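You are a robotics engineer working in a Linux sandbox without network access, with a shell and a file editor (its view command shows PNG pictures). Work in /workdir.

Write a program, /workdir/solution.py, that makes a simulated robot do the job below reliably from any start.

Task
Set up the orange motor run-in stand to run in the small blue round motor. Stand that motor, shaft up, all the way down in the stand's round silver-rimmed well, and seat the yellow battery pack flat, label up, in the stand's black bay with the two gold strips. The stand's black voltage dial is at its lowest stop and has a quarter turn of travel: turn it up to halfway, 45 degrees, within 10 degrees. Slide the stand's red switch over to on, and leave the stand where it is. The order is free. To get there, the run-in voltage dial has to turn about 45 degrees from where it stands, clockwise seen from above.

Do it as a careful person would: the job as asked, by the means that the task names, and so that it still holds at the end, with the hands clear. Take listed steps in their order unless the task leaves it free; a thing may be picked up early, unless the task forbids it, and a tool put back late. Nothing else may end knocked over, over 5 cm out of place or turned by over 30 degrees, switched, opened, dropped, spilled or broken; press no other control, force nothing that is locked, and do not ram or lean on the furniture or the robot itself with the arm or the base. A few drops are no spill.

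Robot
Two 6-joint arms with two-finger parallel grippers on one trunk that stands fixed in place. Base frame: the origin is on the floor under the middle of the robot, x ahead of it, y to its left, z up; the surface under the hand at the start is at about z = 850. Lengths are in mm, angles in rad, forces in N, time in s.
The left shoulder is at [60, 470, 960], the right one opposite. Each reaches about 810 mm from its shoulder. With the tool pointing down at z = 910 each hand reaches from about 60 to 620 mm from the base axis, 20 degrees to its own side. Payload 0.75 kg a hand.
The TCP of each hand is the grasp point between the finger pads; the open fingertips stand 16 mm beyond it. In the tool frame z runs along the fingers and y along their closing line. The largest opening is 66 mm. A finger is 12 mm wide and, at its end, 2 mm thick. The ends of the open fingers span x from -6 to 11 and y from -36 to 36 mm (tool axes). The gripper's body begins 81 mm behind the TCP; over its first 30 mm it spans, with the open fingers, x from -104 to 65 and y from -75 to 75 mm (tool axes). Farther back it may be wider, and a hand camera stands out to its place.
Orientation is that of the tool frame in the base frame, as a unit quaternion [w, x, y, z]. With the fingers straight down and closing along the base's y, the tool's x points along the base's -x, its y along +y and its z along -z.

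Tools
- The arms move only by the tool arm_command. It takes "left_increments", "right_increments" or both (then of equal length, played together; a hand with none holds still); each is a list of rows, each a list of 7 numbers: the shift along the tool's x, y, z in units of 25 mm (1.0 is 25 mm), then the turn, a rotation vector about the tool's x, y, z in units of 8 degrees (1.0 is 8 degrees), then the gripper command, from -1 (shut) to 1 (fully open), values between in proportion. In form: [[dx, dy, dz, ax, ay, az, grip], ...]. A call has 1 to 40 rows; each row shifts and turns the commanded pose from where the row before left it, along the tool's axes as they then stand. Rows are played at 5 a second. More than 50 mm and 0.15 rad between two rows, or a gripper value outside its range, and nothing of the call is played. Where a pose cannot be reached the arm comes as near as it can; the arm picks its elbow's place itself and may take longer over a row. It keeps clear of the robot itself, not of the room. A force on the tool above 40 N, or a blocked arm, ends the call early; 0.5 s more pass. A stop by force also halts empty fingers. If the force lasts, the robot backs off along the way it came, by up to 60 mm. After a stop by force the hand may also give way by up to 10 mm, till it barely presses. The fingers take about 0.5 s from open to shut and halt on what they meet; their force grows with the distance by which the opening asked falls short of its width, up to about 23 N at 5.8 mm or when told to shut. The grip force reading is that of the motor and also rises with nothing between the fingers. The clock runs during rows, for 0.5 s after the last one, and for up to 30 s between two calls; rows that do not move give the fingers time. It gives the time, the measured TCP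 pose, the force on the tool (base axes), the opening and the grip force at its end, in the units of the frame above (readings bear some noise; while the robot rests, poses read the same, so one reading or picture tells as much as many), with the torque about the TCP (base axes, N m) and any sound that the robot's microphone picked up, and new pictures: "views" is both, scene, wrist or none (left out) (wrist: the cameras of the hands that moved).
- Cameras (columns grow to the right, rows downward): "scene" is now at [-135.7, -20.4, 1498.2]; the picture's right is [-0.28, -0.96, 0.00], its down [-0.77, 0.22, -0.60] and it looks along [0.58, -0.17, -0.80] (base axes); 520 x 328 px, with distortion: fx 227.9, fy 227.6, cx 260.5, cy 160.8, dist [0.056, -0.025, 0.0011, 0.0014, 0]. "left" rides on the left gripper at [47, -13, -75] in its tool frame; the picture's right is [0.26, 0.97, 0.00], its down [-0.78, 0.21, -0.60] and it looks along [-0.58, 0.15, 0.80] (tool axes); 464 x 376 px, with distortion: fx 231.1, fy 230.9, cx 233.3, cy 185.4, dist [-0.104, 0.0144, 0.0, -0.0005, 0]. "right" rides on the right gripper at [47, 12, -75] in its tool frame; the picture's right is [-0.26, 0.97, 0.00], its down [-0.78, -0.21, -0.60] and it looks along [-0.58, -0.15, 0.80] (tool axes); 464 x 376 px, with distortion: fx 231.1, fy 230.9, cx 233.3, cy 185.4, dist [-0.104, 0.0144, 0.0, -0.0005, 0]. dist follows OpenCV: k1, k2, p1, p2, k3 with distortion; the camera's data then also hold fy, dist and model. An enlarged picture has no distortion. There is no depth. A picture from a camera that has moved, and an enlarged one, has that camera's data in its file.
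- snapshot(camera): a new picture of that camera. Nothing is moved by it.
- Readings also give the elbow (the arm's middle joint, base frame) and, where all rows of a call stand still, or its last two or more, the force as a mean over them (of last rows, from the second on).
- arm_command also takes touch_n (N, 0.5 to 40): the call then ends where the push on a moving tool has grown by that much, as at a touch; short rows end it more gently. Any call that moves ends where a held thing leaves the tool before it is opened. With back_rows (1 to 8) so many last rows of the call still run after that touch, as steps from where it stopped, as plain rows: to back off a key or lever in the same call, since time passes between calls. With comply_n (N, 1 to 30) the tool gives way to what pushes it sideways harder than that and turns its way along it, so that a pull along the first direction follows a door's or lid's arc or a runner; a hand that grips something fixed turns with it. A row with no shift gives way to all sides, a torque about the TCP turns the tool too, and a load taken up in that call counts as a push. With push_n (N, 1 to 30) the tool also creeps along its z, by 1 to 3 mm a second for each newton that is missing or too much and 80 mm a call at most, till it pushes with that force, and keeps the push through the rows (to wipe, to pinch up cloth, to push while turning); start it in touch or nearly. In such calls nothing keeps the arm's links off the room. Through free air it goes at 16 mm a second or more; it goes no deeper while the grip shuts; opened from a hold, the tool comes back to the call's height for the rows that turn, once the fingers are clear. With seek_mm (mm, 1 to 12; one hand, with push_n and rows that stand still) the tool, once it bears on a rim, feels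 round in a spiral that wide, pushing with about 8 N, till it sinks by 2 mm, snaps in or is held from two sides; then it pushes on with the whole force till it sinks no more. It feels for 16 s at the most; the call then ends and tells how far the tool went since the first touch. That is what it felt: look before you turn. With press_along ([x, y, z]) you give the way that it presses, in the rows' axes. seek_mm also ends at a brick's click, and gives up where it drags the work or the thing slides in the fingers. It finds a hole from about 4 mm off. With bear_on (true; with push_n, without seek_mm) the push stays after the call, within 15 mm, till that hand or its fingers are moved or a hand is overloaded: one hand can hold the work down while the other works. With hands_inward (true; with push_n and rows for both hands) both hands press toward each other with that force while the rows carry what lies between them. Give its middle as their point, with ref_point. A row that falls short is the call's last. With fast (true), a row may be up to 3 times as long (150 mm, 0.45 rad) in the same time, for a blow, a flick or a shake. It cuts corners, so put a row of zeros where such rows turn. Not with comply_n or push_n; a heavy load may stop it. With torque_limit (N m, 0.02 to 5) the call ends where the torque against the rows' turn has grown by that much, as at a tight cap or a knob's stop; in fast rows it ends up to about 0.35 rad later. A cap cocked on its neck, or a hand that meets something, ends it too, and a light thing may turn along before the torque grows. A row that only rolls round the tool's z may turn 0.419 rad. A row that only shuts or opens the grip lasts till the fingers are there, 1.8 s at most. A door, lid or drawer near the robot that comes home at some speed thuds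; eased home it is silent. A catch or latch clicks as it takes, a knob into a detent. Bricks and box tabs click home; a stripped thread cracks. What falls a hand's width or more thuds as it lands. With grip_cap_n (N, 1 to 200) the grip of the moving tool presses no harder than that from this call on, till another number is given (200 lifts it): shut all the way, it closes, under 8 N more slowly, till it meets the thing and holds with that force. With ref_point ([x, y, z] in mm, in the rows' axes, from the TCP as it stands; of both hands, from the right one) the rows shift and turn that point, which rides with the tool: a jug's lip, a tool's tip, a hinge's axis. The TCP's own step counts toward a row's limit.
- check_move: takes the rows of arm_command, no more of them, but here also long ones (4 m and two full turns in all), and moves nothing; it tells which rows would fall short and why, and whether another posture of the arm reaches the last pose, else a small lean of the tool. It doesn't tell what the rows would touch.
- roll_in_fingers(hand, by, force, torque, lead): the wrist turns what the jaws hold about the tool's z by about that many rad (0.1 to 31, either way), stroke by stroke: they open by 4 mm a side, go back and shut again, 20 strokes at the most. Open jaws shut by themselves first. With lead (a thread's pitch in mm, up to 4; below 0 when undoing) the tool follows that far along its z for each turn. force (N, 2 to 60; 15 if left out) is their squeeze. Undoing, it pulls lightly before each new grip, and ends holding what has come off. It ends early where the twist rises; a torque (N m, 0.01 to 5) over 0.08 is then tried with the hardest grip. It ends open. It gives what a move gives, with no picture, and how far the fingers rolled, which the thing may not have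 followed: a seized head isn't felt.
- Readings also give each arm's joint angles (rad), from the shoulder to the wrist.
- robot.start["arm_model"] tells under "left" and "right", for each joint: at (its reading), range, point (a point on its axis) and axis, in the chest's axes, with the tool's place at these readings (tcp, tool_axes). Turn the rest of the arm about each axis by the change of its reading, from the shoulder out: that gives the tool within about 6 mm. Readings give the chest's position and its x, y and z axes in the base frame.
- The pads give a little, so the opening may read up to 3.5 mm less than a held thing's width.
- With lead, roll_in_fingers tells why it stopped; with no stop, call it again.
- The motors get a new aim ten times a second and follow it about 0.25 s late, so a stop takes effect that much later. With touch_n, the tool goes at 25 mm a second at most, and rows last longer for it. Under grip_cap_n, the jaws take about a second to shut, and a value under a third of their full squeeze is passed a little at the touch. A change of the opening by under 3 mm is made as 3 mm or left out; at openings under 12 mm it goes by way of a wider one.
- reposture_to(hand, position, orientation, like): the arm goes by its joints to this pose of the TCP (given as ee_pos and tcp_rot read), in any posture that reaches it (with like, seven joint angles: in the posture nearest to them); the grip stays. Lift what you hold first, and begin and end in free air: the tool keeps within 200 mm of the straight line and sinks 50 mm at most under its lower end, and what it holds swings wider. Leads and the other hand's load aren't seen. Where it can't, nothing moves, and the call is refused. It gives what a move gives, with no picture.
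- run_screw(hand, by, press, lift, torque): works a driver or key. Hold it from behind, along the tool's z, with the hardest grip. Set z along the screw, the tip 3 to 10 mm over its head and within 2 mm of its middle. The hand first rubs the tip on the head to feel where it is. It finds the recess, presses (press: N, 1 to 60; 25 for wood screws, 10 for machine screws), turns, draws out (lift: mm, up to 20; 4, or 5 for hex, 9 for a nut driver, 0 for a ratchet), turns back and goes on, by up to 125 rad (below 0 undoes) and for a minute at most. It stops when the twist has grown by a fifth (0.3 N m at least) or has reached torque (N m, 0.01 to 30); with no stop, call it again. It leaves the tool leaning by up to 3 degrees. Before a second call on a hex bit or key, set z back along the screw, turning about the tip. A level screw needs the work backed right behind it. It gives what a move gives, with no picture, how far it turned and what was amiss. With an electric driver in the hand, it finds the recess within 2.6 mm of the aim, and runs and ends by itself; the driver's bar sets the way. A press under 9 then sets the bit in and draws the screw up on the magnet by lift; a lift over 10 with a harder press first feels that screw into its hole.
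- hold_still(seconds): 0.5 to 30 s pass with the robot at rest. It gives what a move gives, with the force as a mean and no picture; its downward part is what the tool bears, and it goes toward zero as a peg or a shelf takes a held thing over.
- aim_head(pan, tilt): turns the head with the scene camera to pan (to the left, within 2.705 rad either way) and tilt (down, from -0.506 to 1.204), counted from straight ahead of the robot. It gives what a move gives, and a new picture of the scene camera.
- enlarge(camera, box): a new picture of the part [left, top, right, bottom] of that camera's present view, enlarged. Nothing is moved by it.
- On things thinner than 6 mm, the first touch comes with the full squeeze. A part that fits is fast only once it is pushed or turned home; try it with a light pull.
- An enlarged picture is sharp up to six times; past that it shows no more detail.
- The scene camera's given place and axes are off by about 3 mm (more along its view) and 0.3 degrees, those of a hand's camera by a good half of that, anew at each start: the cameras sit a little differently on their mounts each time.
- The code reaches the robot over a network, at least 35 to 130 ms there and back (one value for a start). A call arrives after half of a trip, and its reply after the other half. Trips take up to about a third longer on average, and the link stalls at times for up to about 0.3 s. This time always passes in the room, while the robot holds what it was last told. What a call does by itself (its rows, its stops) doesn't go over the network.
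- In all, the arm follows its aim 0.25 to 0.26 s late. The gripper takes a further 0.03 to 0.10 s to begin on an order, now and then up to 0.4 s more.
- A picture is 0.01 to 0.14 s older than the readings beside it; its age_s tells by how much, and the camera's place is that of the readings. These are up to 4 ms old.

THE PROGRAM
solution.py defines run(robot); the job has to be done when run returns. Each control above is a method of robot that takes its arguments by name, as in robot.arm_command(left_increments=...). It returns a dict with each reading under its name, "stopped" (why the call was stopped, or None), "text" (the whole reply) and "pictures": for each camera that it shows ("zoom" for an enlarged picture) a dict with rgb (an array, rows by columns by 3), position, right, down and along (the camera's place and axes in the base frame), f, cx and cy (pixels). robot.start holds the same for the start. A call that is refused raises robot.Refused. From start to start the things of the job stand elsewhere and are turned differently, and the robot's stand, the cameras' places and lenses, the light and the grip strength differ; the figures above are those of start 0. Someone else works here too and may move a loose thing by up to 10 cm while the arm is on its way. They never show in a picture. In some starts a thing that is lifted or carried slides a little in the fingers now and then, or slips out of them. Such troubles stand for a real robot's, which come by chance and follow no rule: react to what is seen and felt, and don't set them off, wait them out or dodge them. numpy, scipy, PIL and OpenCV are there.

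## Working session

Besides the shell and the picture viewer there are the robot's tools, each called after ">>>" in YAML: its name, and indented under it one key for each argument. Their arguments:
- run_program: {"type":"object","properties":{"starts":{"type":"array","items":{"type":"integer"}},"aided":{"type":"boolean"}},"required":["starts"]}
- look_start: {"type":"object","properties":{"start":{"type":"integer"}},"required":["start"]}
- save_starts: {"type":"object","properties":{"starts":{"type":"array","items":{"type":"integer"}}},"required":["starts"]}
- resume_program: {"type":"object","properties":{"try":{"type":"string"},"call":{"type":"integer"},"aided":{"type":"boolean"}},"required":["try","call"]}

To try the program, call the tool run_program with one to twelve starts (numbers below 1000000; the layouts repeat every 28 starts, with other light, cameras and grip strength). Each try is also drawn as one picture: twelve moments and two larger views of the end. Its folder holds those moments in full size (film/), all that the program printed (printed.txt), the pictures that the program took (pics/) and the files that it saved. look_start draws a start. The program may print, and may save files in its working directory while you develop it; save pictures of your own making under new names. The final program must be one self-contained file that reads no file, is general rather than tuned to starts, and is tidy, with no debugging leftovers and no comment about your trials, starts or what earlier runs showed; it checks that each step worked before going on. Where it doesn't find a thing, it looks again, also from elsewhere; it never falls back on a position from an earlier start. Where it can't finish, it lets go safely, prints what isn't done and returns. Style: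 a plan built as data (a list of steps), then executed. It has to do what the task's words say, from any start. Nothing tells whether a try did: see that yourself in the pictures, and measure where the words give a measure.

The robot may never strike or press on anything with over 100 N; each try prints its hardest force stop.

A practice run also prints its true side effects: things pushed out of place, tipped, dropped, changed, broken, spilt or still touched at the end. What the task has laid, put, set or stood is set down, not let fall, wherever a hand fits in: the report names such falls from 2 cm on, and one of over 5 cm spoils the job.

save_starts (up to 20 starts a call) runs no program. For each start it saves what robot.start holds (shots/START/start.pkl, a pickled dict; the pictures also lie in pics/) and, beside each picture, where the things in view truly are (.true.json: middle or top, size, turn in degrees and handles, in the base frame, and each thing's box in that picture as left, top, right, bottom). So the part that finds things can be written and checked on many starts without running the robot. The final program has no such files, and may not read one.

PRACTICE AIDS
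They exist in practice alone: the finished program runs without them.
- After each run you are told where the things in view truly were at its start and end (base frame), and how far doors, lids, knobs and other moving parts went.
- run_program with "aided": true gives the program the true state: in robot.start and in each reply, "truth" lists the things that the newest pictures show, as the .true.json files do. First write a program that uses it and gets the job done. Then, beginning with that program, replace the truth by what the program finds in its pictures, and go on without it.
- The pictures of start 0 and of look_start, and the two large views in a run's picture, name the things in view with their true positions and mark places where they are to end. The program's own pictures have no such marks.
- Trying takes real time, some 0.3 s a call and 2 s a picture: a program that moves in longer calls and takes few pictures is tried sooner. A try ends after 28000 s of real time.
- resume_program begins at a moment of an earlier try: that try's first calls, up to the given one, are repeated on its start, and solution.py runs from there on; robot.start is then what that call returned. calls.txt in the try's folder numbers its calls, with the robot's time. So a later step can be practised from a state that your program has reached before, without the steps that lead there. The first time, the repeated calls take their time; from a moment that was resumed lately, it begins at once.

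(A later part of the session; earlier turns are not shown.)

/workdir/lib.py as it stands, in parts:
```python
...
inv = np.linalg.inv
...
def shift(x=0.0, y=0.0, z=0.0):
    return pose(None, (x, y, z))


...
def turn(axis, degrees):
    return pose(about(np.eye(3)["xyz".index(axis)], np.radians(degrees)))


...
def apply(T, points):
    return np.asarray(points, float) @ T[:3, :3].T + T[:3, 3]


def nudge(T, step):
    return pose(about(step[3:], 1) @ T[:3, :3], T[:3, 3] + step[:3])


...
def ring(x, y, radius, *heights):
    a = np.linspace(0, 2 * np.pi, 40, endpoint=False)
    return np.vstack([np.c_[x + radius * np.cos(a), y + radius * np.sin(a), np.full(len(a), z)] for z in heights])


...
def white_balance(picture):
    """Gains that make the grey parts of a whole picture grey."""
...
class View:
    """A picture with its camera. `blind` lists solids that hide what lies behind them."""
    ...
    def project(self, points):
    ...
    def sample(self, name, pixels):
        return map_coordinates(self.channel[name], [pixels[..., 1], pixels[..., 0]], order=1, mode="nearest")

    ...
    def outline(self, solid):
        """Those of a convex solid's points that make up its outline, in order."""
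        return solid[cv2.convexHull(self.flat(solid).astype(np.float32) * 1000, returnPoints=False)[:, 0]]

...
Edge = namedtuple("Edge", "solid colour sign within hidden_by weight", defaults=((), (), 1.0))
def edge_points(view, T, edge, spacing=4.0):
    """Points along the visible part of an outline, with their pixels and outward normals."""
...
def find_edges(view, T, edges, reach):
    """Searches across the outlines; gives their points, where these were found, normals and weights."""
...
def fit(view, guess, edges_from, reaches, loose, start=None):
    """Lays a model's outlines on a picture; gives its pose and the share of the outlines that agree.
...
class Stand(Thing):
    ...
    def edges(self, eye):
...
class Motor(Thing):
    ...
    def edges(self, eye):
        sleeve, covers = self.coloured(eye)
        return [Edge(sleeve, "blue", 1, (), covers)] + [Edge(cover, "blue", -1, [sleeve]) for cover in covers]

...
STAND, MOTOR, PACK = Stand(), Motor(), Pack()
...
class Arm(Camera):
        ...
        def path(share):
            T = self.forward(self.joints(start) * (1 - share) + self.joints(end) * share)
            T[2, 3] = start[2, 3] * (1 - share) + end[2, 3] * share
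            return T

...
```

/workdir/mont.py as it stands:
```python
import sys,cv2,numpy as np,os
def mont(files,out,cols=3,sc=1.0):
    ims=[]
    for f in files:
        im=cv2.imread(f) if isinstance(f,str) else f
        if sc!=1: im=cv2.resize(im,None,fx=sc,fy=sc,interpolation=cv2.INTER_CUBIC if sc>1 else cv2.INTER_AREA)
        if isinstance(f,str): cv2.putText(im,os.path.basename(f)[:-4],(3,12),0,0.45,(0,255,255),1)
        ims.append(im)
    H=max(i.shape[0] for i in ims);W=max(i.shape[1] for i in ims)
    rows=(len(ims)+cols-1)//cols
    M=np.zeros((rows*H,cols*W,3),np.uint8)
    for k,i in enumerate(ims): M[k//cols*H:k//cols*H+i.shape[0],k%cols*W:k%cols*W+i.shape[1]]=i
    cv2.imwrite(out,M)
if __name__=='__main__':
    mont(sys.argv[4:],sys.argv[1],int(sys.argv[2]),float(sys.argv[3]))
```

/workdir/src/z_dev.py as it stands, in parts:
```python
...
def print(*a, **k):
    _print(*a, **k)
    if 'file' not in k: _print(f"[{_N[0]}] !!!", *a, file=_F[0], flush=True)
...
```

```bash
cd /workdir && cut -c1-150 runs/009_start0/dev.txt | head -120
```

```text
[1] t4 l move [-50.8 326.2  -5.8] 29.9deg err [-3.   0.9 -1. ] 0.8deg F [10. -6.  7.] w 66.0
[2] t6 r move [ -81.1 -229.2   -6.8] 30.0deg err [-0.6 -0.6 -1.4] 0.7deg F [10.  2.  5.] w 66.0
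[4]   recognise stand 0.94 [399.3 -50.  847.2] tilt 0 hd -90
[8]   recognise motor 0.89 [ 437.  -318.   850.1] tilt 0 hd -0
[8] next_carry 0.1 right hd -90 lean 20 -> [419.3 -98.1 873.1] hd -0 lean 20 w 24
[9] t18 r move [ 207.5  109.3 -147.9] 121.1deg err [-0.9  5.9 -0. ] 0.4deg F [-13. -10.  -2.] w 50.2
[11]   track motor [1.0, 0.59] [ 440.8 -318.6  858. ] tilt 1.8 hd -0.1 d [1.2 4.8 7.9]
[12] t20 r move [  5.8 -15.9 -24.6] 1.7deg err [-1.9 -0.3 -0.9] 0.2deg F [1. 2. 6.] w 50.2
[14]   track motor [0.99, 0.59] [ 440.3 -318.9  856.4] tilt 1.7 hd -0.1 d [-0.4 -0.3 -1.6]
[15] t22 r move [  1.3  -8.3 -21.1] 0.1deg err [-0.3 -0.9 -0.7] 0.3deg F [-0.  2.  5.] w 50.2
[17]   track motor [0.99, 0.58] [ 440.4 -319.7  854.8] tilt 1.3 hd -0.1 d [ 0.1 -0.8 -1.6]
[18] t24 r move [  0.   -5.2 -13.9] 0.7deg err [ 0.7 -0.2 -0.1] 0.2deg F [1. 1. 6.] w 50.2
[20]   track motor [0.96, 0.63] [ 440.6 -319.9  854.4] tilt 1.3 hd -0.1 d [ 0.2 -0.2 -0.4]
[21] grip (0,) w 23.8 f 23.4 F [1.1, 2.8, 8.2]
[22] t27 r move [ 0.  0. 30.] 0.0deg err [-0.4 -0.7 -3.6] 0.6deg F [  1.   0. -10.] w 23.8
[24]   track motor [0.94, 0.72] [ 439.2 -320.7  881.1] tilt 1.5 hd -0.6 d [-1.   0.4  0.8]
[25] t29 r move [ 0.   0.  28.8] 0.0deg err [-0.3 -0.3  0. ] 0.2deg F [ 1.  1. -9.] w 23.8
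[26] t34 r move [-24.8 219.5  19.3] 90.4deg err [-1.5  0.6  5.8] 1.0deg F [-10. -14.  -2.] w 23.8
[28]   track motor [0.9, 0.51] [417.7 -97.4 937.1] tilt 2.3 hd 89.7 d [-0.5 -0.2  2.2]
[27]   track stand [1.0] [400.4 -56.5 851. ] tilt 1.3 hd -88.1 d [ 1.  -6.5  3.8]
[28] offset [ 4.7  3.6 59. ] rv[-1.9 -1.6 -2.3] in hand [ 8.6 -1.1 32. ]
[29] t36 r move [  3.9  -5.1 -22.9] 0.0deg err [ 0.4 -1.2 -1.2] 0.7deg F [0. 2. 6.] w 23.8
[31]   track motor [0.83, 0.48] [ 421.9 -104.3  913.2] tilt 2.7 hd 89.8 d [-0.  -0.2  0.2]
[30]   track stand [1.0] [400.1 -56.  850.8] tilt 1.2 hd -88.1 d [-0.3  0.6 -0.2]
[31] offset [-2.3 -0.5 35.2] rv[-2.4 -0.7 -2.1] in hand [ 8.5 -1.3 31.8]
[32] t38 r move [ -0.5   2.  -14.3] 0.0deg err [ 0.1 -1.  -0.1] 0.2deg F [-1. -1.  4.] w 23.8
[34]   track motor [0.93, 0.63] [ 422.4 -103.4  897.3] tilt 1.9 hd 89.7 d [ 0.8 -0.1 -1.5]
[33]   track stand [1.0] [400.  -55.7 850.8] tilt 1.2 hd -88.2 d [-0.1  0.2 -0. ]
[34] offset [-1.3 -0.8 19.5] rv[-1.8 -0.7 -2.2] in hand [ 8.3 -1.4 33.6]
[35] t39 r move [-0.9  1.3  1.5] 0.0deg err [ 0.9 -0.2 -0.5] 0.2deg F [-10. -13.  -2.] w 23.8
[37]   track motor [0.92, 0.66] [ 422.1 -101.9  898.7] tilt 1.6 hd 89.7 d [-0.2  0.3  0.5]
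[36]   track stand [1.0] [399.9 -55.7 851. ] tilt 1.2 hd -88.1 d [-0.1  0.   0.2]
[37] offset [ 0.1 -0.8 20.7] rv[-1.5 -0.9 -2.2] in hand [ 8.4 -1.1 33. ]
[38] t41 r move [-0.8 -0.2  0.3] 0.0deg err [-1.3 -0.6 -0.8] 0.5deg F [ 9.  9. -1.] w 23.8
[40]   track motor [0.92, 0.61] [ 419.9 -103.3  897.5] tilt 1.5 hd 89.6 d [ 0.  -0.3 -0.8]
[39]   track stand [1.0] [399.8 -55.5 850.8] tilt 1.2 hd -88.2 d [-0.1  0.2 -0.2]
[40] offset [-1.3  1.4 19.7] rv[-1.2 -0.4 -2.2] in hand [ 8.6 -1.4 33.8]
[41] t42 r move [1.3 1.4 1.3] 0.0deg err [0.1 0.2 1.5] 0.3deg F [-11. -15.  -3.] w 23.8
[43]   track motor [0.95, 0.65] [ 421.5 -101.6  900.4] tilt 1.5 hd 89.5 d [0.2 0.2 0.1]
[42]   track stand [1.0] [400.  -55.6 850.8] tilt 1.1 hd -88.1 d [ 0.2 -0.1  0.1]
[43] offset [ 0.4 -0.  22.6] rv[-1.1 -0.2 -2.4] in hand [ 8.4 -1.2 33.7]
[44] t44 r move [  0.   -0.6 -10.6] 0.0deg err [-1.4 -0.6 -1.6] 0.3deg F [-2. -2.  4.] w 23.8
[46]   track motor [0.79, 0.68] [ 420.9 -102.2  886.6] tilt 0.7 hd 89.7 d [ 0.9  0.5 -1.6]
[45]   track stand [1.0] [400.  -55.1 851. ] tilt 1.1 hd -88.1 d [0.  0.5 0.1]
[46] offset [-0.5  0.6  8.8] rv[-0.6 -1.4 -2.1] in hand [ 8.  -0.7 35.5]
[47] t46 r move [  0.6   0.3 -10.3] 0.0deg err [0.6 1.5 2.3] 0.3deg F [-0.  4. 11.] w 23.8
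[49]   track motor max 0.72 of 5 [ 427.1 -101.   881.5] tilt 2.2 hd 89.9 d [ 4.8 -0.8  2.8]
[48]   track stand [1.0] [400.2 -55.1 850.8] tilt 1.1 hd -88.1 d [ 0.2 -0.  -0.1]
[49] offset [ 0.6 -5.4  3.7] rv[-2.1 -1.8 -2. ] in hand [ 2.5 -1.4 34.6]
[50] t48 r move [-5.3 -0.9 -6.2] 0.0deg err [3.8 0.3 6.2] 1.4deg F [13. 13.  6.] w 23.8
[52]   track motor max 0.69 of 10 [420.7 -96.7 880.1] tilt 7.3 hd 90.4 d [-5.6  4.5 -1.6]
[51]   track stand [0.99] [400.1 -55.2 850.7] tilt 1.1 hd -88.1 d [-0.2 -0.2 -0.1]
[52] offset [5.3 0.7 2.5] rv[-2.1 -8.1 -1.6] in hand [ 8.3  3.1 34. ]
[53] t50 r move [ 0.   0.  21.5] 0.0deg err [ -3.1  -0.7 -12.8] 2.0deg F [ 2.  0. -9.] w 23.8
[55]   track motor [0.79, 0.76] [ 418.2 -102.5  887.8] tilt 1.9 hd 89.7 d [ 1.5 -4.3 -0.8]
[54]   track stand [1.0] [399.1 -55.7 850.9] tilt 1.1 hd -88.8 d [-1.  -0.4  0.2]
[55] offset [ 0.1  1.8 10. ] rv[-1.8 -0.7 -1.5] in hand [ 7.2 -1.2 35.3]
[56] t52 r move [ 1.8  0.1 11. ] 0.0deg err [-1.5  1.1 -1.7] 0.4deg F [ 1.  2. -9.] w 23.8
[58]   track motor [0.89, 0.59] [ 417.3 -101.9  898.5] tilt 2.5 hd 89.8 d [-1.1 -0.6  1.4]
[57]   track stand [1.0] [399.2 -55.8 850.9] tilt 1.1 hd -88.8 d [ 0.1 -0.2  0.1]
[58] offset [ 0.7  2.8 20.7] rv[-1.8  0.6 -1.3] in hand [ 7.7 -1.8 33.6]
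[59] t54 r move [ 2.8 -0.6  0.3] 0.0deg err [-0.4 -0.7  1.8] 0.2deg F [-5. -4. -1.] w 23.8
[61]   track motor [0.93, 0.64] [ 419.4 -102.6  900.6] tilt 2.5 hd 89.8 d [-0.2  0.6  0. ]
[60]   track stand [1.0] [399.  -55.9 851. ] tilt 1.2 hd -88.9 d [-0.2 -0.1  0.1]
[61] offset [-0.   0.4 22.6] rv[-1.9  0.4 -1.3] in hand [ 7.9 -1.2 33.5]
[62] t56 r move [  0.4  -0.2 -10.6] 0.0deg err [1.6 0.1 6.7] 0.9deg F [ 6.  9. 13.] w 23.8
[64]   track motor [0.92, 0.62] [ 421.7 -102.9  896.8] tilt 3.0 hd 89.8 d [-0.2 -0.5 -0. ]
[63]   track stand [1.0] [399.4 -56.  850.6] tilt 1.1 hd -88.8 d [ 0.5 -0.1 -0.4]
[64] offset [-0.2 -1.3 19.2] rv[-2.4  0.7 -1.4] in hand [ 8.1 -1.7 33.5]
[65] t57 r move [0.  0.  4.8] 0.0deg err [-1.   0.7 -1.8] 0.5deg F [-0. -0. -6.] w 23.8
[67]   track motor [0.94, 0.66] [ 420.2 -101.9  900. ] tilt 2.6 hd 89.8 d [-0.2  0.3  0.3]
[66]   track stand [1.0] [399.  -55.9 850.8] tilt 1.1 hd -88.8 d [-0.4  0.2  0.2]
[67] offset [ 0.6 -0.3 22.3] rv[-1.8  0.7 -1.4] in hand [ 8.2 -1.4 33.1]
[68] t59 r move [-0.3 -0.7 -1.2] 0.0deg err [-0.4 -0.4 -1.7] 0.3deg F [ 9. 14.  2.] w 23.8
[70]   track motor [0.92, 0.63] [ 419.7 -103.3  897. ] tilt 2.6 hd 90.0 d [ 0.2 -0.1 -0.1]
[69]   track stand [1.0] [399.1 -55.8 850.9] tilt 1.1 hd -88.8 d [0.1 0.  0.1]
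[70] offset [-0.7  0.3 19.1] rv[-1.7  0.8 -1.2] in hand [ 8.  -1.5 33.3]
[71] t60 r move [0.3 0.8 1.8] 0.0deg err [ 0.3 -0.5  0.1] 0.2deg F [-5. -5. -6.] w 23.8
[73]   track motor [0.92, 0.6] [ 420.2 -103.3  899.2] tilt 2.8 hd 89.9 d [-0.1 -0.4  0.3]
[72]   track stand [1.0] [399.2 -56.2 851. ] tilt 1.1 hd -88.8 d [ 0.1 -0.3  0.1]
[73] offset [-0.5 -0.1 21.3] rv[-2.   0.8 -1.3] in hand [ 8.  -1.9 33. ]
[74] t62 r move [-0.1  0.3 -9.3] 0.0deg err [0.1 0.2 7.1] 0.5deg F [ 3.  6. 15.] w 23.8
[76]   track motor [0.93, 0.6] [ 420.4 -103.2  896.7] tilt 3.7 hd 90.0 d [-0.1 -0.5 -0.3]
[75]   track stand [1.0] [399.4 -56.1 850.7] tilt 1.2 hd -88.8 d [ 0.1  0.1 -0.3]
[76] offset [-0.5 -0.1 19. ] rv[-2.   1.8 -1.2] in hand [ 8.2 -2.5 33.3]
[77] t64 r move [0. 0. 5.] 0.0deg err [-1.2 -0.1 -4.5] 0.4deg F [-3. -3. -8.] w 23.8
[79]   track motor [0.92, 0.6] [ 419.1 -103.3  897.9] tilt 3.7 hd 89.8 d [0.1 0.1 0.7]
[78]   track stand [1.0] [399.2 -55.8 850.9] tilt 1.1 hd -88.8 d [-0.1  0.2  0.2]
[79] offset [-0.7  1.  20. ] rv[-1.9  2.1 -1.3] in hand [ 7.9 -2.3 32.6]
[80] t65 r move [1.  0.7 1. ] 0.0deg err [-0.3  0.5  0.7] 0.3deg F [-11. -14.  -2.] w 23.8
[82]   track motor [0.93, 0.61] [ 419.7 -101.7  899.2] tilt 3.4 hd 89.9 d [-0.1  0.2 -0.3]
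[81]   track stand [1.0] [399.4 -56.1 850.8] tilt 1.1 hd -88.9 d [ 0.2 -0.2 -0.1]
[82] offset [ 1.   0.6 21.5] rv[-1.8  1.7 -1.2] in hand [ 8.1 -2.2 32.9]
[83] t66 r move [ 0.6 -1.  -0.5] 0.0deg err [ 0.4 -0.4  0.2] 0.2deg F [2. 5. 3.] w 23.8
[85]   track motor [0.94, 0.62] [ 420.5 -103.5  899.1] tilt 3.6 hd 89.8 d [-0.1 -0.3  0.1]
[84]   track stand [1.0] [399.2 -56.1 851. ] tilt 1.1 hd -88.8 d [-0.2 -0.1  0.2]
[85] offset [-0.7 -0.4 21.1] rv[-1.9  2.  -1.4] in hand [ 8.1 -2.5 32.8]
[86] t68 r move [-0.4  0.7 -0.1] 0.0deg err [ 0.5 -0.8 -0.1] 0.1deg F [ -7. -10.  -1.] w 23.8
[88]   track motor [0.95, 0.61] [ 420.6 -103.5  899. ] tilt 3.6 hd 89.6 d [0.  0.1 0.1]
[87]   track stand [1.0] [399.2 -56.1 851. ] tilt 1.1 hd -88.8 d [0. 0. 0.]
[88] offset [-0.7 -0.4 21.1] rv[-1.9  2.  -1.5] in hand [ 8.1 -2.4 32.7]
[89] t69 r move [-0.4  0.7 -0.1] 0.0deg err [0.1 0.3 0.5] 0.2deg F [-10. -14.  -2.] w 23.8
[91]   track motor [0.93, 0.64] [ 420.5 -102.4  899.2] tilt 3.5 hd 89.7 d [ 0.2  0.1 -0.1]
[90]   track stand [1.0] [399.3 -56.  850.9] tilt 1.1 hd -88.8 d [ 0.1  0.1 -0.1]
[91] offset [ 0.3 -0.3 21.4] rv[-1.9  1.8 -1.5] in hand [ 8.  -2.3 32.8]
[92] t71 r move [-0.3 -0.5 -9.4] 0.0deg err [2.  1.4 6.7] 0.9deg F [ 0.  2. 14.] w 23.8
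[94]   track motor [0.9, 0.64] [ 422.5 -100.9  897. ] tilt 2.4 hd 90.0 d [-0.2  0.4  0.4]
[93]   track stand [1.0] [399.6 -56.1 850.9] tilt 1.2 hd -88.9 d [ 0.3 -0.   0.1]
[94] offset [ 1.8 -2.  19.1] rv[-1.7  0.5 -1.1] in hand [ 8.  -1.9 32.4]
[95] t73 r move [0.  0.  4.9] 0.0deg err [-1.1 -0.4 -4.6] 0.4deg F [-4. -6. -6.] w 23.8
[97]   track motor [0.91, 0.6] [ 420.9 -101.4  897.4] tilt 2.3 hd 89.9 d [-0.3  0.   0.1]
[96]   track stand [1.0] [399.2 -56.  850.9] tilt 1.1 hd -88.8 d [-0.5  0.   0. ]
[97] offset [ 1.3 -0.9 19.5] rv[-1.4  0.7 -1.3] in hand [ 8.3 -1.9 32.2]
[97] !!! Trouble before the motor stands in the well: the motor doesn't go into its seat
[98] t75 r move [ 0.   0.  14.6] 0.0deg err [-0.5 -0.8 -7.8] 1.0deg F [ 0. -0. -8.] w 23.8
[99] t80 r move [-129.3  -47.2    7.8] 75.1deg err [-1.4  0.3 -1.9] 0.3deg F [ 9. 15. -3.] w 23.8
[100] t81 r move [  1.5   0.  -38. ] 0.3deg err [0.9 1.3 5.9] 0.8deg F [0. 1. 6.] w 23.8
[101] t83 r move [ -0.9  -1.3 -21.9] 0.8deg err [-0.1 -1.   0.1] 0.2deg F [-0.  1.  5.] w 23.8
[102] t84 r move [ 0.  0. -3.] 0.0deg err [0.  0.7 2.6] 0.4deg F [ 1.  6. 12.] w 23.8
[103] grip (49.8,) w 49.8 f 0.0 F [-0.9, -0.3, 0.7]
```

```bash
cd /workdir && cut -c1-140 runs/009_start0/dev.txt | tail -n +121 | grep -v "track stand" ; ls runs/009_start0/pics | grep png | sed -n '1,60p' | tr '\n' ' '
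```

```text
[104] t90 r move [-7.9 21.5 66.1] 0.0deg err [-0.6 -0.3 -6. ] 0.7deg F [ 1.  1. -8.] w 49.8
[105] grip (66.0,) w 65.7 f 0.1 F [2.6, 4.4, -7.7]
[106] t93 r move [ 0.   0.  25.4] 0.0deg err [-0.5 -1.   0.3] 0.2deg F [ 2.  2. -8.] w 65.7
[107] t98 r move [ -48.3 -272.5  125.7] 106.4deg err [-1.5 -0.1  3.7] 1.0deg F [8. 6. 6.] w 65.7
[109]   recognise stand 0.94 [398.6 -50.5 847.2] tilt 0 hd -91
[113]   recognise motor 0.87 [ 284.3 -148.9  850.1] tilt 0 hd -3
[113] next_carry 0.1 right hd -78 lean 20 -> [418.  -98.9 873.1] hd -1 lean 20 w 24
[114] t109 r move [  49.9  277.2 -153. ] 109.4deg err [-0.7  1.  -0.7] 1.1deg F [ -6. -14.  -2.] w 49.8
[116]   track motor [0.99, 0.57] [ 288.1 -149.5  857.1] tilt 1.6 hd -3.1 d [-0.2  3.9  7. ]
[117] t111 r move [  7.4 -10.7 -24.7] 1.3deg err [-0.3 -2.6 -1.2] 0.3deg F [-1.  2.  6.] w 49.8
[119]   track motor max 0.02 of 9 FAIL
[119] !!! Trouble before the motor stands in the well: the motor isn't seen where it was expected
[120] grip (66.0,) w 65.7 f 0.0 F [-2.1, -2.8, -1.8]
[121] t116 r move [ 0.   0.  50.1] 0.0deg err [ 0.3  1.1 -3.3] 0.6deg F [ 1.  1. -8.] w 65.7
[122] t122 r move [ -55.1 -265.9  129.3] 109.5deg err [-3.4 -0.1  2.1] 1.3deg F [8. 5. 4.] w 65.7
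[124]   recognise stand 0.94 [398.5 -50.5 847.3] tilt 0 hd -91
[128]   recognise battery pack 0.92 [266.4 101.5 848.8] tilt 0 hd 60
[128] next_carry 2.5 left hd 150 lean 20 -> [413.1  -0.8 875.4] hd -1 lean 20 w 30
[130] t135 l move [  63.3 -312.5 -155. ] 179.5deg err [-1.6 -3.6 -1.4] 0.5deg F [-12.  18.  -3.] w 56.1
[131] t136 l move [ 2.   3.5 -4.7] 0.5deg err [-1.2  0.1 -4.2] 0.6deg F [ 11. -16.   2.] w 56.1
[133]   track battery [0.83] [274.1 106.7 849.3] tilt 3.5 hd 58.5 d [-1.2 -0.7  0.5]
[134] t138 l move [ -4.2   7.9 -27.1] 3.9deg err [-0.5  1.9 -1.5] 0.4deg F [ 10. -14.  -1.] w 56.1
[136]   track battery [0.86] [273.4 105.6 849.6] tilt 3.4 hd 58.2 d [-0.7 -1.1  0.3]
[137] t140 l move [ -5.6   1.8 -19. ] 0.3deg err [-1.6 -1.   1.6] 0.3deg F [ 4. -6.  4.] w 56.1
[139]   track battery [0.81] [272.5 104.7 849.9] tilt 3.4 hd 58.1 d [-0.9 -0.9  0.3]
[140] t141 l move [ -2.9   3.3 -14.5] 0.2deg err [ 1.  -0.5  1.5] 0.4deg F [ 3. -4.  5.] w 56.1
[142]   track battery [0.75] [272.2 104.5 849.7] tilt 3.5 hd 58.0 d [-0.3 -0.2 -0.2]
[143] t143 l move [-1.4  0.3 -1.7] 0.5deg err [-0.5  1.1  0.6] 0.4deg F [-3.  8.  2.] w 56.1
[145]   track battery [0.73] [272.2 104.  850. ] tilt 3.4 hd 58.0 d [ 0.1 -0.5  0.3]
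[146] t144 l move [ 0.6 -1.6 -0.3] 0.5deg err [-0.2 -3.2  1. ] 0.4deg F [-9. 14.  1.] w 56.1
[148]   track battery [0.74] [272.3 104.1 850.1] tilt 3.5 hd 58.0 d [0.  0.1 0.1]
[149] t145 l move [ 0.2  3.2 -0.9] 0.5deg err [-0.1  2.5 -3.2] 0.4deg F [ 10. -16.  -3.] w 56.1
[151]   track battery [0.73] [272.  103.9 849.7] tilt 3.4 hd 58.0 d [-0.2 -0.1 -0.4]
[152] t146 l move [-0.2 -2.6  2.8] 0.5deg err [-1.8  0.3 -1.6] 0.2deg F [ 0.  1. -9.] w 56.1
[154]   track battery max 0.71 of 9 [272.  103.9 849.9] tilt 3.4 hd 58.0 d [0.  0.  0.2]
[154] !!! Trouble before the battery pack lies in the bay: the hand doesn't settle where it should
[155] grip (66.0,) w 66.0 f 0.1 F [0.9, 0.7, -8.3]
[156] t152 l move [  0.    0.  101.1] 0.0deg err [-0.2 -0.4  0.3] 0.2deg F [-0.  1. -8.] w 66.0
[158] t161 l move [-42.1 299.9 125.7] 178.5deg err [-4.3  3.8  1.1] 1.2deg F [ 9. -6.  6.] w 66.0
[160]   recognise stand 0.94 [398.5 -50.5 847.4] tilt 0 hd -91
[164]   recognise battery pack 0.92 [266.4 101.5 848.8] tilt 0 hd 60
[164] next_carry 2.5 left hd 150 lean 20 -> [413.1  -0.8 875.5] hd -1 lean 20 w 30
[166] t174 l move [  64.6 -315.4 -157.1] 179.5deg err [-5.6 -5.8 -4.9] 1.2deg F [-12.  18.  -4.] w 56.1
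[167] t175 l move [ 6.   5.7 -1.2] 1.2deg err [-1.5  0.8 -6.5] 0.9deg F [ 14. -21.   0.] w 56.1
[169]   track battery [0.86] [274.  106.7 849.2] tilt 3.4 hd 58.5 d [-0.6 -1.6  0.4]
[170] t177 l move [ -4.    7.4 -24.9] 3.8deg err [0.2 0.2 1. ] 0.3deg F [ 14. -19.  -0.] w 56.1
[172]   track battery [0.86] [273.5 105.7 849.6] tilt 3.7 hd 58.2 d [-0.4 -1.   0.4]
[173] t179 l move [ -6.2   3.3 -21.4] 0.2deg err [0.1 0.7 0.3] 0.4deg F [ 5. -8.  3.] w 56.1
[175]   track battery [0.81] [272.4 104.6 849.7] tilt 3.3 hd 58.1 d [-1.1 -1.1  0.1]
[176] t181 l move [ -4.7   1.6 -13.4] 0.2deg err [-1.2 -0.7  2.8] 0.2deg F [ 5. -6.  3.] w 56.1
[178]   track battery [0.72] [272.2 104.3 849.8] tilt 3.4 hd 58.0 d [-0.2 -0.3  0.2]
[179] t182 l move [ 0.9  0.4 -2.6] 0.2deg err [-0.7 -0.1  0.9] 0.4deg F [ 3. -5.  5.] w 56.1
[181]   track battery [0.73] [272.2 104.1 850. ] tilt 3.6 hd 58.0 d [-0.  -0.2  0.2]
[182] grip (0,) w 29.0 f 22.8 F [-2.5, 4.4, 3.6]
[183] t186 l move [ 0.  0. 30.] 0.0deg err [-0.4  0.  -1.7] 0.8deg F [ -0.  -1. -11.] w 29.0
[185]   track battery max 0.61 of 9 [271.6 104.3 878.1] tilt 3.5 hd 57.7 d [-0.8 -0.8  0.3]
[186] t188 l move [ 0.   0.  42.1] 0.0deg err [ 0.1 -0.4  0.1] 0.1deg F [ 2. -4. -8.] w 29.0
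[188] t199 l move [ 135.7 -103.8    4.1] 148.4deg err [-0.4 -1.7  5.9] 1.0deg F [-7. 11.  0.] w 29.0
[190]   track battery max 0.69 of 9 [412.6  -3.5 930.2] tilt 0.8 hd -90.4 d [-0.3 -0.5 -0.2]
[190] offset [ 3.5 -2.5 49.8] rv[-1.3 -2.9  0.7] in hand [ 5.6  0.6 24.5]
[191] t202 l move [  2.7   3.1 -20.7] 3.2deg err [-0.2  1.4 -1.6] 0.6deg F [0. 0. 4.] w 29.0
[193]   track battery [0.77] [415.5   2.5 907.9] tilt 3.2 hd -91.1 d [ 0.   0.1 -0. ]
[193] offset [-2.6  0.1 26.9] rv[-0.4  0.6  0. ] in hand [ 5.6  0.7 24.5]
[194] t203 l move [  0.2  -2.1 -13. ] 0.0deg err [-0.2  0.1  0.5] 0.0deg F [ 2. -4.  6.] w 29.0
[196]   track battery [0.73] [415.5   0.5 895.3] tilt 3.2 hd -91.2 d [-0.  -0.  -0.1]
[196] offset [-0.7  0.2 14.5] rv[-0.5  0.6  0. ] in hand [ 5.7  0.6 24.6]
[197] t205 l move [ 0.1 -0.3 -9.5] 0.0deg err [-0.4  0.3 -1.1] 0.2deg F [ 2. -3.  6.] w 29.0
[199]   track battery [0.94] [414.8   0.5 884.4] tilt 3.2 hd -91.2 d [-0.4 -0.1 -0.4]
[199] offset [-0.8 -0.5  3.8] rv[-0.5  0.6  0.1] in hand [ 6.2  0.5 24.8]
[200] t207 l move [ 0.6 -0.6 -5.3] 0.0deg err [-0.2 -0.1  1.4] 0.2deg F [ 4. -6.  9.] w 29.0
[202]   track battery [0.83] [415.3  -0.3 881.2] tilt 3.0 hd -91.3 d [ 0.1 -0.   0.8]
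[202] offset [ 0.2 -0.   0.5] rv[-0.5  0.5  0.1] in hand [ 5.8  0.5 24.1]
[203] grip (55.0,) w 55.1 f 0.0 F [1.7, -3.1, 5.5]
[204] t212 l move [-25.2  -2.4  65.3] 0.0deg err [ 0.9 -0.8 -9.9] 0.9deg F [ 1.  0. -8.] w 55.1
[206]   track battery [0.83] [417.3   1.7 880.7] tilt 2.4 hd -90.8 d [ 0.1  0.  -1. ]
    seated? left [-0.  0. -1.] rv[-0.6  0.   0.4]
[206] hold_on_stand 1.1 right hd 29 lean 25
[207] t214 l move [ 0.   0.  14.3] 0.0deg err [-1.1 -0.3  3.3] 0.3deg F [-9. 20. -8.] w 55.1
[208] t218 l move [-156.9  404.8  122.7] 34.5deg err [-3.4  3.9  2. ] 1.6deg F [ 9. -5.  7.] w 55.1
[209] t222 r move [ 116.   328.1 -143.8] 23.9deg err [-2.4  5.2 -1.2] 0.5deg F [ -7. -13.  -0.] w 43.9
[211] pointer 133.1
[212] t224 r move [ 18.2  -1.  -25.6] 1.3deg err [-0.8 -3.8 -4.2] 0.6deg F [ -8. -12.   0.] w 43.9
[214] t226 r move [0.2 3.6 4.1] 0.6deg err [-0.2 -1.3 -1.4] 0.5deg F [ -5. -12.  -3.] w 43.9
[216] t228 r move [  8.6   5.8 -18.4] 0.4deg err [0.1 0.1 0.9] 0.4deg F [ -7. -10.   1.] w 43.9
[218] t229 r move [  5.2   2.5 -13.6] 0.5deg err [ 0.4  0.5 -1. ] 0.4deg F [ -8. -12.   1.] w 43.9
[220] t230 r move [-0.1 -0.3  1.2] 0.4deg err [ 0.2 -1.5 -0.2] 0.4deg F [ -6. -14.  -0.] w 43.9
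[222] t232 r move [-0.5  1.5  0.3] 0.4deg err [ 0.3 -0.8 -0.3] 0.6deg F [-0.  0.  3.] w 43.9
[224] grip (0, 14) w 21.4 f 13.7 F [4.1, 8.1, 4.8]
[225] t238 r move [ 0.5  3.7 -0.1] 43.1deg err [-0.2  0.5  0.8] 0.5deg F [-10. -20.   1.] w 21.4
[226] grip (47.4,) w 47.5 f 0.0 F [0.5, -0.3, -1.1]
[227] t243 r move [-29.9   7.9  62.8] 0.0deg err [-0.8  2.2 -8.6] 0.5deg F [ 1.  4. -8.] w 47.5
[229] pointer 91.8
[231] pointer 91.8
[231] hold_on_stand 1.4 right hd -1 lean 30
[232] t245 r move [-10.2  33.7  -0.8] 12.5deg err [-0.4 -1.1  2.8] 0.3deg F [1. 3. 5.] w 35.6
[234] slider -0.0
[235] t248 r move [ 20.4  -3.4 -27.6] 2.5deg err [ 0.8 -0.6  3.1] 0.5deg F [-1.  1.  6.] w 35.6
[237] t249 r move [ 10.    0.1 -22.2] 0.5deg err [ 0.  -0.3  0.6] 0.2deg F [-2. -0.  5.] w 35.6
[239] t251 r move [  6.9   0.5 -12.9] 0.2deg err [-0.1 -0.   0.3] 0.3deg F [-0.  1.  5.] w 35.6
[241] TEXT heard: click
[241] grip (0, 14) w 7.3 f 17.3 F [-5.7, -11.6, -0.1]
[242] grip (36,) w 36.0 f 0.0 F [-1.5, -2.4, -0.3]
[243] t259 r move [-35.2   0.5  60.5] 0.0deg err [ 2.   0.4 -6.4] 0.8deg F [ 2.  2. -8.] w 36.0
[245] slider 8.0
[247] slider 8.0
[248] t261 r move [ 0.   0.  26.1] 0.0deg err [-1.1  0.2  0.3] 0.0deg F [ 2.  2. -8.] w 36.0
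[249] t266 r move [-102.5 -385.9  125.7] 40.8deg err [-3.2 -0.   3.5] 2.0deg F [7. 5. 6.] w 36.0
[251]   recognise stand 0.88 [398.3 -51.8 847.6] tilt 0 hd -90
[252]   track motor max 0.17 of 9 FAIL
[253]   track battery [1.0] [412.2  -2.4 874.5] tilt 1.5 hd -89.9 d [ 0.  -0.5 -1.3]
    seated? scene [ 0.5  0.  -1.3] rv[-1.4  0.3  0. ]
[254] pointer 90.4
[255] slider 8.2
[255] !!! Not done: the motor stands in the well.
000_left.png 000_right.png 000_scene.png 004_scene.png 005_zoom.png 006_scene.png 007_zoom.png 008_zoom.png 009_zoom.png 012_right.png 013_zoom.png 015_right.png 016_zoom.png 018_right.png 019_zoom.png 022_right.png 023_zoom.png 026_right.png 027_zoom.png 032_right.png 033_zoom.png 035_right.png 036_zoom.png 038_right.png 039_zoom.png 042_right.png 043_zoom.png 045_right.png 046_zoom.png 048_right.png 049_zoom.png 051_right.png 052_zoom.png 055_right.png 056_zoom.png 058_right.png 059_zoom.png 061_right.png 062_zoom.png 065_right.png 066_zoom.png 068_right.png 069_zoom.png 071_right.png 072_zoom.png 075_right.png 076_zoom.png 078_right.png 079_zoom.png 081_right.png 082_zoom.png 084_right.png 086_zoom.png 088_right.png 089_zoom.png 091_right.png 092_zoom.png 094_right.png 095_zoom.png 098_right.png 
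```

```bash
cd /workdir && ls runs/009_start0/pics | grep zoom.png | sed -n '8,24p' | tr '\n' ' ' && python3 mont.py v/a.png 4 0.85 runs/009_start0/pics/0{23_zoom,49_zoom,52_zoom,56_zoom,59_zoom,72_zoom,82_zoom,51_right}.png
```

```text
023_zoom.png 027_zoom.png 033_zoom.png 036_zoom.png 039_zoom.png 043_zoom.png 046_zoom.png 049_zoom.png 052_zoom.png 056_zoom.png 059_zoom.png 062_zoom.png 066_zoom.png 069_zoom.png 072_zoom.png 076_zoom.png 079_zoom.png 
```

View /workdir/v/a.png

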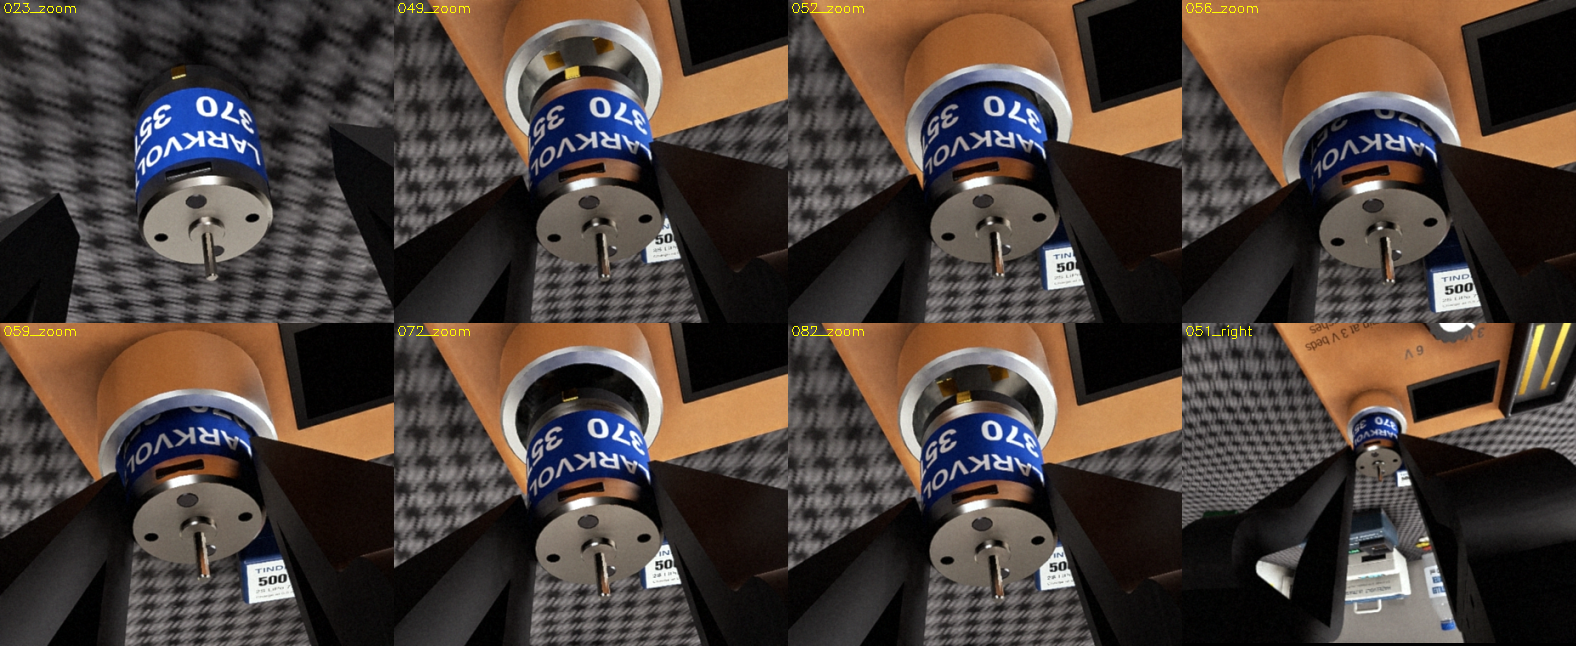

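```bash
cd /workdir && cat runs/009_start0/pics/049_zoom.json; echo; cat > dv.py <<'EOF'
import json,pickle,glob,os
from lib import *
from mont import mont
np.set_printoptions(precision=2,suppress=True,linewidth=200)
def pic(run,name):
    p=json.load(open(f'runs/{run}/pics/{name}.json')); p['rgb']=cv2.imread(f'runs/{run}/pics/{name}.png')[...,::-1].copy(); return p
def load(run):
    L=pickle.load(open(f'runs/{run}/log.pkl','rb'))
    for e in L:
        if 'picture' in e: e['picture']['rgb']=cv2.imdecode(e['picture']['rgb'],1)
    return L
def view_of(e): return View(e['picture'],e['gains'],e['blind'])
TH={t.name:t for t in (STAND,MOTOR,PACK)}
def overlay(rgb,view,T,edges,k=2,crop=None,gamma=0.7,blind=True):
    im=(255*(rgb[...,::-1]/255.)**gamma).astype(np.uint8); im=cv2.resize(im,None,fx=k,fy=k,interpolation=cv2.INTER_CUBIC)
    P=lambda q:tuple(np.round((np.clip(q,-2000,2000)+.5)*k-.5).astype(int).tolist())
    if blind:
      for s in view.blind:
        o=view.outline(s); o=np.vstack([np.linspace(a,b,8) for a,b in zip(o,np.roll(o,-1,0))])
        cv2.polylines(im,[np.array([P(q) for q in view.project(o)])],True,(255,0,255),1)
    if T is not None:
      for e in edges(apply(inv(T),view.T[:3,3])):
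        for q in edge_points(view,T,e,3)[1]: cv2.circle(im,P(q),1,(0,255,0),-1)
    if crop is not None: im=im[crop[1]*k:crop[3]*k,crop[0]*k:crop[2]*k]
    return im
EOF
python3 -c "
from dv import *
ims=[overlay(pic('009_start0',n)['rgb'],View(pic('009_start0',n)),None,None,3,(130,50,350,350)) for n in ('023_zoom','082_zoom')]
mont(ims,'v/a.png',2,1)"
```

```text
{"position": [347.7, -85.9, 989.7], "right": [0.2528, 0.9642, 0.0796], "down": [0.5152, -0.2038, 0.8325], "along": [0.8189, -0.1694, -0.5484], "f": 636.8, "cx": 247.2, "cy": 322.5, "age_s": 0.039}
```

View /workdir/v/a.png

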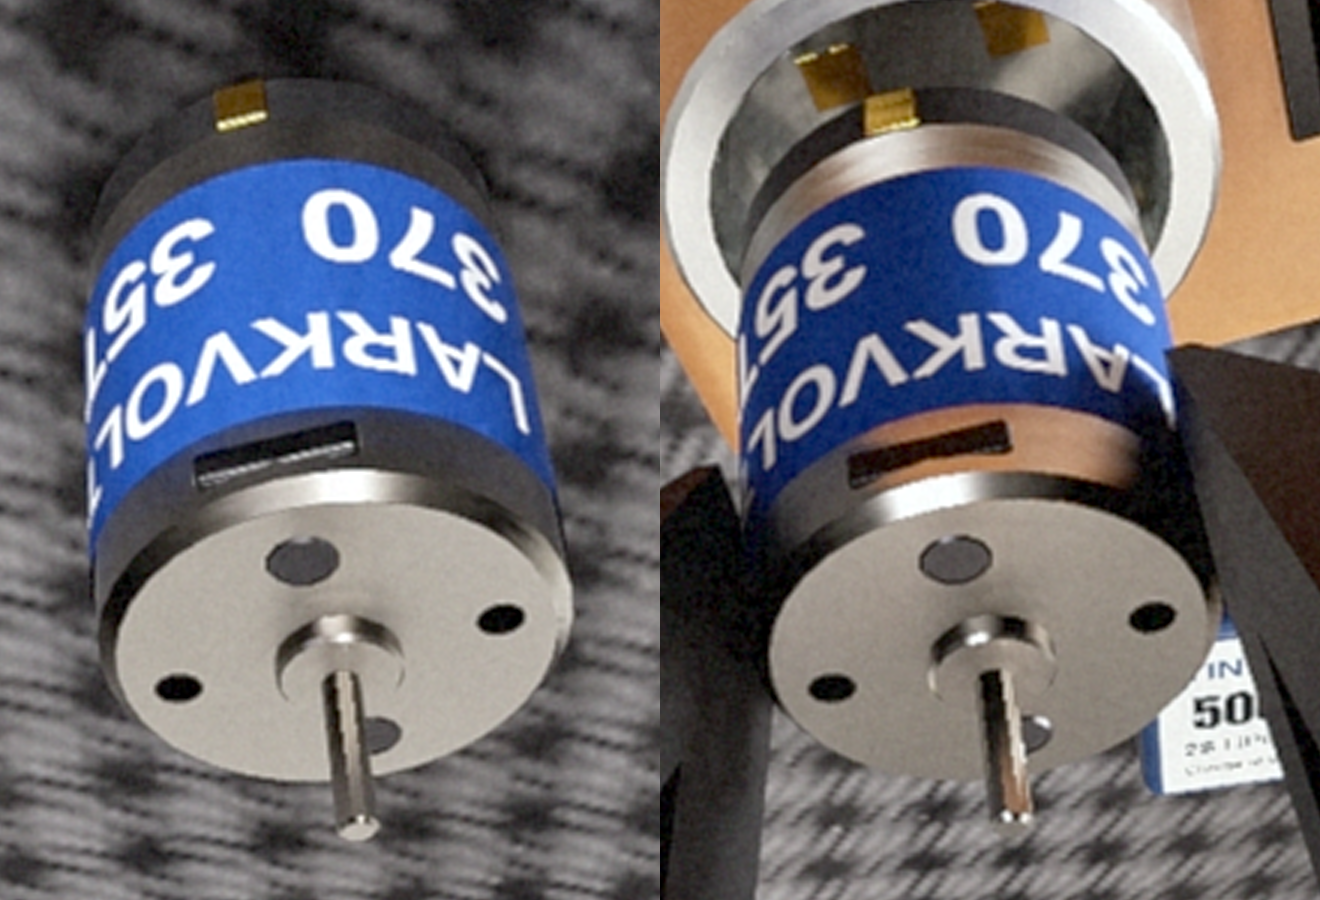

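```bash
cd /workdir && cat > ba2.py <<'EOF'
from dv import *
from scipy.optimize import least_squares
import re
run='009_start0'
names=sorted(os.path.basename(f)[:-4] for f in glob.glob(f'runs/{run}/pics/*.png'))
# motor tracks from the text log, in order; pictures: (right, zoom) pairs
pairs=[(a,b) for a,b in zip(names,names[1:]) if a.endswith('right') and b.endswith('zoom') and a>'001']
logs=[l for l in open(f'runs/{run}/dev.txt') if 'track motor' in l and 'FAIL' not in l]
pos=[np.array(re.search(r'\[([^\[\]]*)\] tilt',l).group(1).split(),float) for l in logs]
D=dict(rt=11.35,rh=1.2,pv=7.5,rv=1.8,rs=12.2,z0=8.0,z1=26.0,zv=0.15)
H=30.8
def edges(D):
    sl=ring(0,0,D['rs'],D['z0'],D['z1']); head=ring(0,0,D['rs'],D['z1'],H); shaft=np.vstack([ring(0,0,3.2,H,H+2),ring(0,0,1.2,H+12)])
    E=[Edge(sl,'blue',1,(),[head]),Edge(head,'blue',-1,[sl])]
    E+=[Edge(ring(s*8.5,0,D['rh'],H),'light',-1,(),[shaft]) for s in(-1,1)]
    E+=[Edge(ring(0,s*D['pv'],D['rv'],H+D['zv']),'light',-1,(),[shaft]) for s in(-1,1)]
    E+=[Edge(ring(0,0,D['rt'],H),'light',1,(),[shaft],0.3)]
    return E
obs=[]
for (a,b),p in list(zip(pairs,pos))[:31]:
    n=pic(run,a); z=pic(run,b); g=white_balance(n)
    v=View(z,g)
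    T=shift(*p); T,_=fit(v,T,MOTOR.edges,(10,6,4),(3,3,3,3))
    angles=np.arange(0,180,2); holes=[apply(T@turn('z',a),[(8.5,0,H),(-8.5,0,H)]) for a in angles]
    T=T@turn('z',angles[np.argmin(v.sample('light',v.project(holes)).sum(1))])
    T,sh=fit(v,T,lambda e:edges(D),(10,6,4,3,2),(5,5,5,20))
    obs.append([b,v,T,z,n]); print(b,round(sh,2),end='; ')
obs=[o for o in obs if o[0] not in('056_zoom','059_zoom','052_zoom','062_zoom')]
K=list(D)
for it in range(3):
    M=[]
    for b,v,T,z,n in obs:
        m=[]
        for k,e in enumerate(edges(D)):
            pts,px,nr,w=find_edges(v,T,[e],2.5); loc=apply(inv(T),pts); m.append((k,loc,px,nr,w))
        M.append(m)
    def model(k,loc,d):
        loc=loc.copy()
        if k<2:
            loc[:,:2]*=d['rs']/D['rs']; loc[:,2]=np.interp(loc[:,2],[D['z0'],D['z1'],H],[d['z0'],d['z1'],H])
        elif k<4: c=np.array([(2*k-5)*8.5,0]); loc[:,:2]=c+(loc[:,:2]-c)*d['rh']/D['rh']
        elif k<6: s=2*k-9; loc[:,:2]=[0,s*d['pv']]+(loc[:,:2]-[0,s*D['pv']])*d['rv']/D['rv']; loc[:,2]=H+d['zv']
        else: loc[:,:2]*=d['rt']/D['rt']
        return loc
    def res(x):
        d=dict(zip(K,x)); out=[]
        for i,(o,m) in enumerate(zip(obs,M)):
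            T=nudge(o[2],x[len(K)+6*i:][:6]*[1,1,1,.02,.02,.02])
            for k,loc,px,nr,w in m:
                if len(loc): out.append(((o[1].project(apply(T,model(k,loc,d)))-px)*nr).sum(1)*np.sqrt(w))
        return np.concatenate(out)
    x0=np.r_[[D[k] for k in K],np.zeros(6*len(obs))]
    r=least_squares(res,x0,loss='cauchy',f_scale=0.5,max_nfev=8)
    D=dict(zip(K,r.x))
    for i,o in enumerate(obs): o[2]=nudge(o[2],r.x[len(K)+6*i:][:6]*[1,1,1,.02,.02,.02])
    print('\n',{k:round(float(v),2) for k,v in D.items()},np.median(np.abs(r.fun)))
for b,v,T,z,n in obs: print(b,T[:3,3],T[:2,2]*57.3,'cam',apply(inv(v.T),T[:3,3]),apply(inv(v.T),apply(T,(0,0,H))))
mont([overlay(o[3]['rgb'],o[1],o[2],lambda e:edges(D),2,(130,50,350,350)) for o in (obs[3],obs[9],obs[15])],'v/a.png',3,1)
EOF
python3 ba2.py
```

```text
013_zoom 0.6; 016_zoom 0.63; 019_zoom 0.72; 023_zoom 0.76; 027_zoom 0.73; 033_zoom 0.59; 036_zoom 0.56; 039_zoom 0.58; 043_zoom 0.6; 046_zoom 0.58; 049_zoom 0.59; 052_zoom 0.65; 056_zoom 0.34; 059_zoom 0.19; 062_zoom 0.66; 066_zoom 0.58; 069_zoom 0.56; 072_zoom 0.55; 076_zoom 0.55; 079_zoom 0.56; 082_zoom 0.56; 086_zoom 0.58; 089_zoom 0.58; 092_zoom 0.56; 095_zoom 0.59; 099_zoom 0.56; 102_zoom 0.57; 105_zoom 0.58; 109_zoom 0.56; 133_zoom 0.61; 
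 {'rt': 11.01, 'rh': 1.11, 'pv': 7.48, 'rv': 1.74, 'rs': 12.26, 'z0': 8.09, 'z1': 25.99, 'zv': 0.25} 0.13685094615510174

 {'rt': 11.31, 'rh': 1.18, 'pv': 7.66, 'rv': 1.79, 'rs': 12.49, 'z0': 7.81, 'z1': 25.75, 'zv': 0.17} 0.09730216755074206

 {'rt': 11.32, 'rh': 1.2, 'pv': 7.66, 'rv': 1.79, 'rs': 12.5, 'z0': 7.79, 'z1': 25.75, 'zv': 0.15} 0.09458354884056691
013_zoom [ 440.54 -321.82  853.34] [0.7  0.33] cam [  4.27 -69.38 174.53] [  7.27 -44.05 157.26]
016_zoom [ 439.96 -321.38  853.05] [0.81 0.2 ] cam [ -0.92 -57.57 146.28] [  1.9  -31.75 129.73]
019_zoom [ 440.03 -321.27  853.07] [0.79 0.22] cam [ -2.62 -43.86 126.59] [  0.13 -18.01 110.07]
023_zoom [ 440.18 -321.24  853.17] [0.79 0.28] cam [ -3.39 -34.46 115.16] [-0.55 -8.75 98.43]
027_zoom [ 438.81 -322.05  879.9 ] [0.95 0.5 ] cam [ -3.73 -34.06 114.7 ] [-0.94 -8.3  98.05]
033_zoom [420.17 -97.82 933.8 ] [-0.17 -0.74] cam [ -3.64 -33.98 114.79] [-0.93 -8.33 97.96]
036_zoom [ 424.75 -104.75  909.35] [-0.19 -0.11] cam [ -3.62 -34.   114.83] [-0.92 -8.34 98.  ]
039_zoom [ 424.42 -103.78  894.81] [-0.33  0.06] cam [ -3.63 -33.96 114.85] [-0.93 -8.33 97.99]
043_zoom [ 424.08 -102.25  896.48] [-0.26 -0.14] cam [ -3.63 -33.96 114.92] [-0.93 -8.33 98.05]
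046_zoom [ 421.86 -103.62  895.2 ] [0.08 0.31] cam [ -3.63 -33.97 114.89] [-0.93 -8.34 98.04]
049_zoom [ 423.36 -101.94  898.16] [0.12 0.44] cam [ -3.63 -33.95 114.87] [-0.93 -8.32 98.  ]
066_zoom [ 419.12 -102.28  896.36] [-0.6   1.35] cam [ -3.72 -33.5  115.32] [-0.96 -8.27 97.89]
069_zoom [ 421.36 -102.94  898.21] [-0.57  1.16] cam [ -3.7  -33.52 115.36] [-0.95 -8.29 97.91]
072_zoom [ 423.73 -103.33  894.29] [-0.98  1.4 ] cam [ -4.03 -33.49 115.1 ] [-0.92 -8.18 97.83]
076_zoom [ 422.25 -102.3   897.52] [-0.47  1.34] cam [ -4.01 -33.45 115.12] [-0.9  -8.16 97.81]
079_zoom [ 421.7  -103.64  894.69] [-0.39  1.48] cam [ -4.02 -33.48 115.1 ] [-0.91 -8.18 97.82]
082_zoom [ 422.33 -103.7   896.62] [-0.51  1.52] cam [ -4.04 -33.46 115.12] [-0.92 -8.17 97.81]
086_zoom [ 422.39 -103.58  894.35] [-0.68  2.69] cam [ -4.69 -33.16 114.91] [-0.83 -7.99 97.59]
089_zoom [ 421.12 -103.7   895.44] [-0.48  2.83] cam [ -4.68 -33.12 114.92] [-0.81 -7.97 97.56]
092_zoom [ 421.73 -102.12  896.74] [-0.41  2.48] cam [ -4.68 -33.12 114.93] [-0.82 -7.97 97.58]
095_zoom [ 422.66 -103.94  896.38] [-0.31  2.63] cam [ -4.69 -33.13 114.91] [-0.81 -7.98 97.56]
099_zoom [ 422.78 -103.93  896.31] [-0.35  2.58] cam [ -4.68 -33.12 114.92] [-0.81 -7.97 97.56]
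102_zoom [ 422.7  -102.8   896.57] [-0.44  2.49] cam [ -4.66 -33.13 114.93] [-0.81 -7.99 97.56]
105_zoom [ 424.47 -101.21  894.75] [-0.34  1.23] cam [ -4.22 -33.23 114.14] [-0.86 -7.67 97.29]
109_zoom [ 422.92 -101.75  894.98] [-0.01  1.34] cam [ -4.21 -33.23 114.2 ] [-0.85 -7.68 97.33]
133_zoom [ 288.5  -152.38  852.88] [0.39 0.53] cam [  1.04 -71.84 170.29] [  4.34 -46.4  153.25]
```

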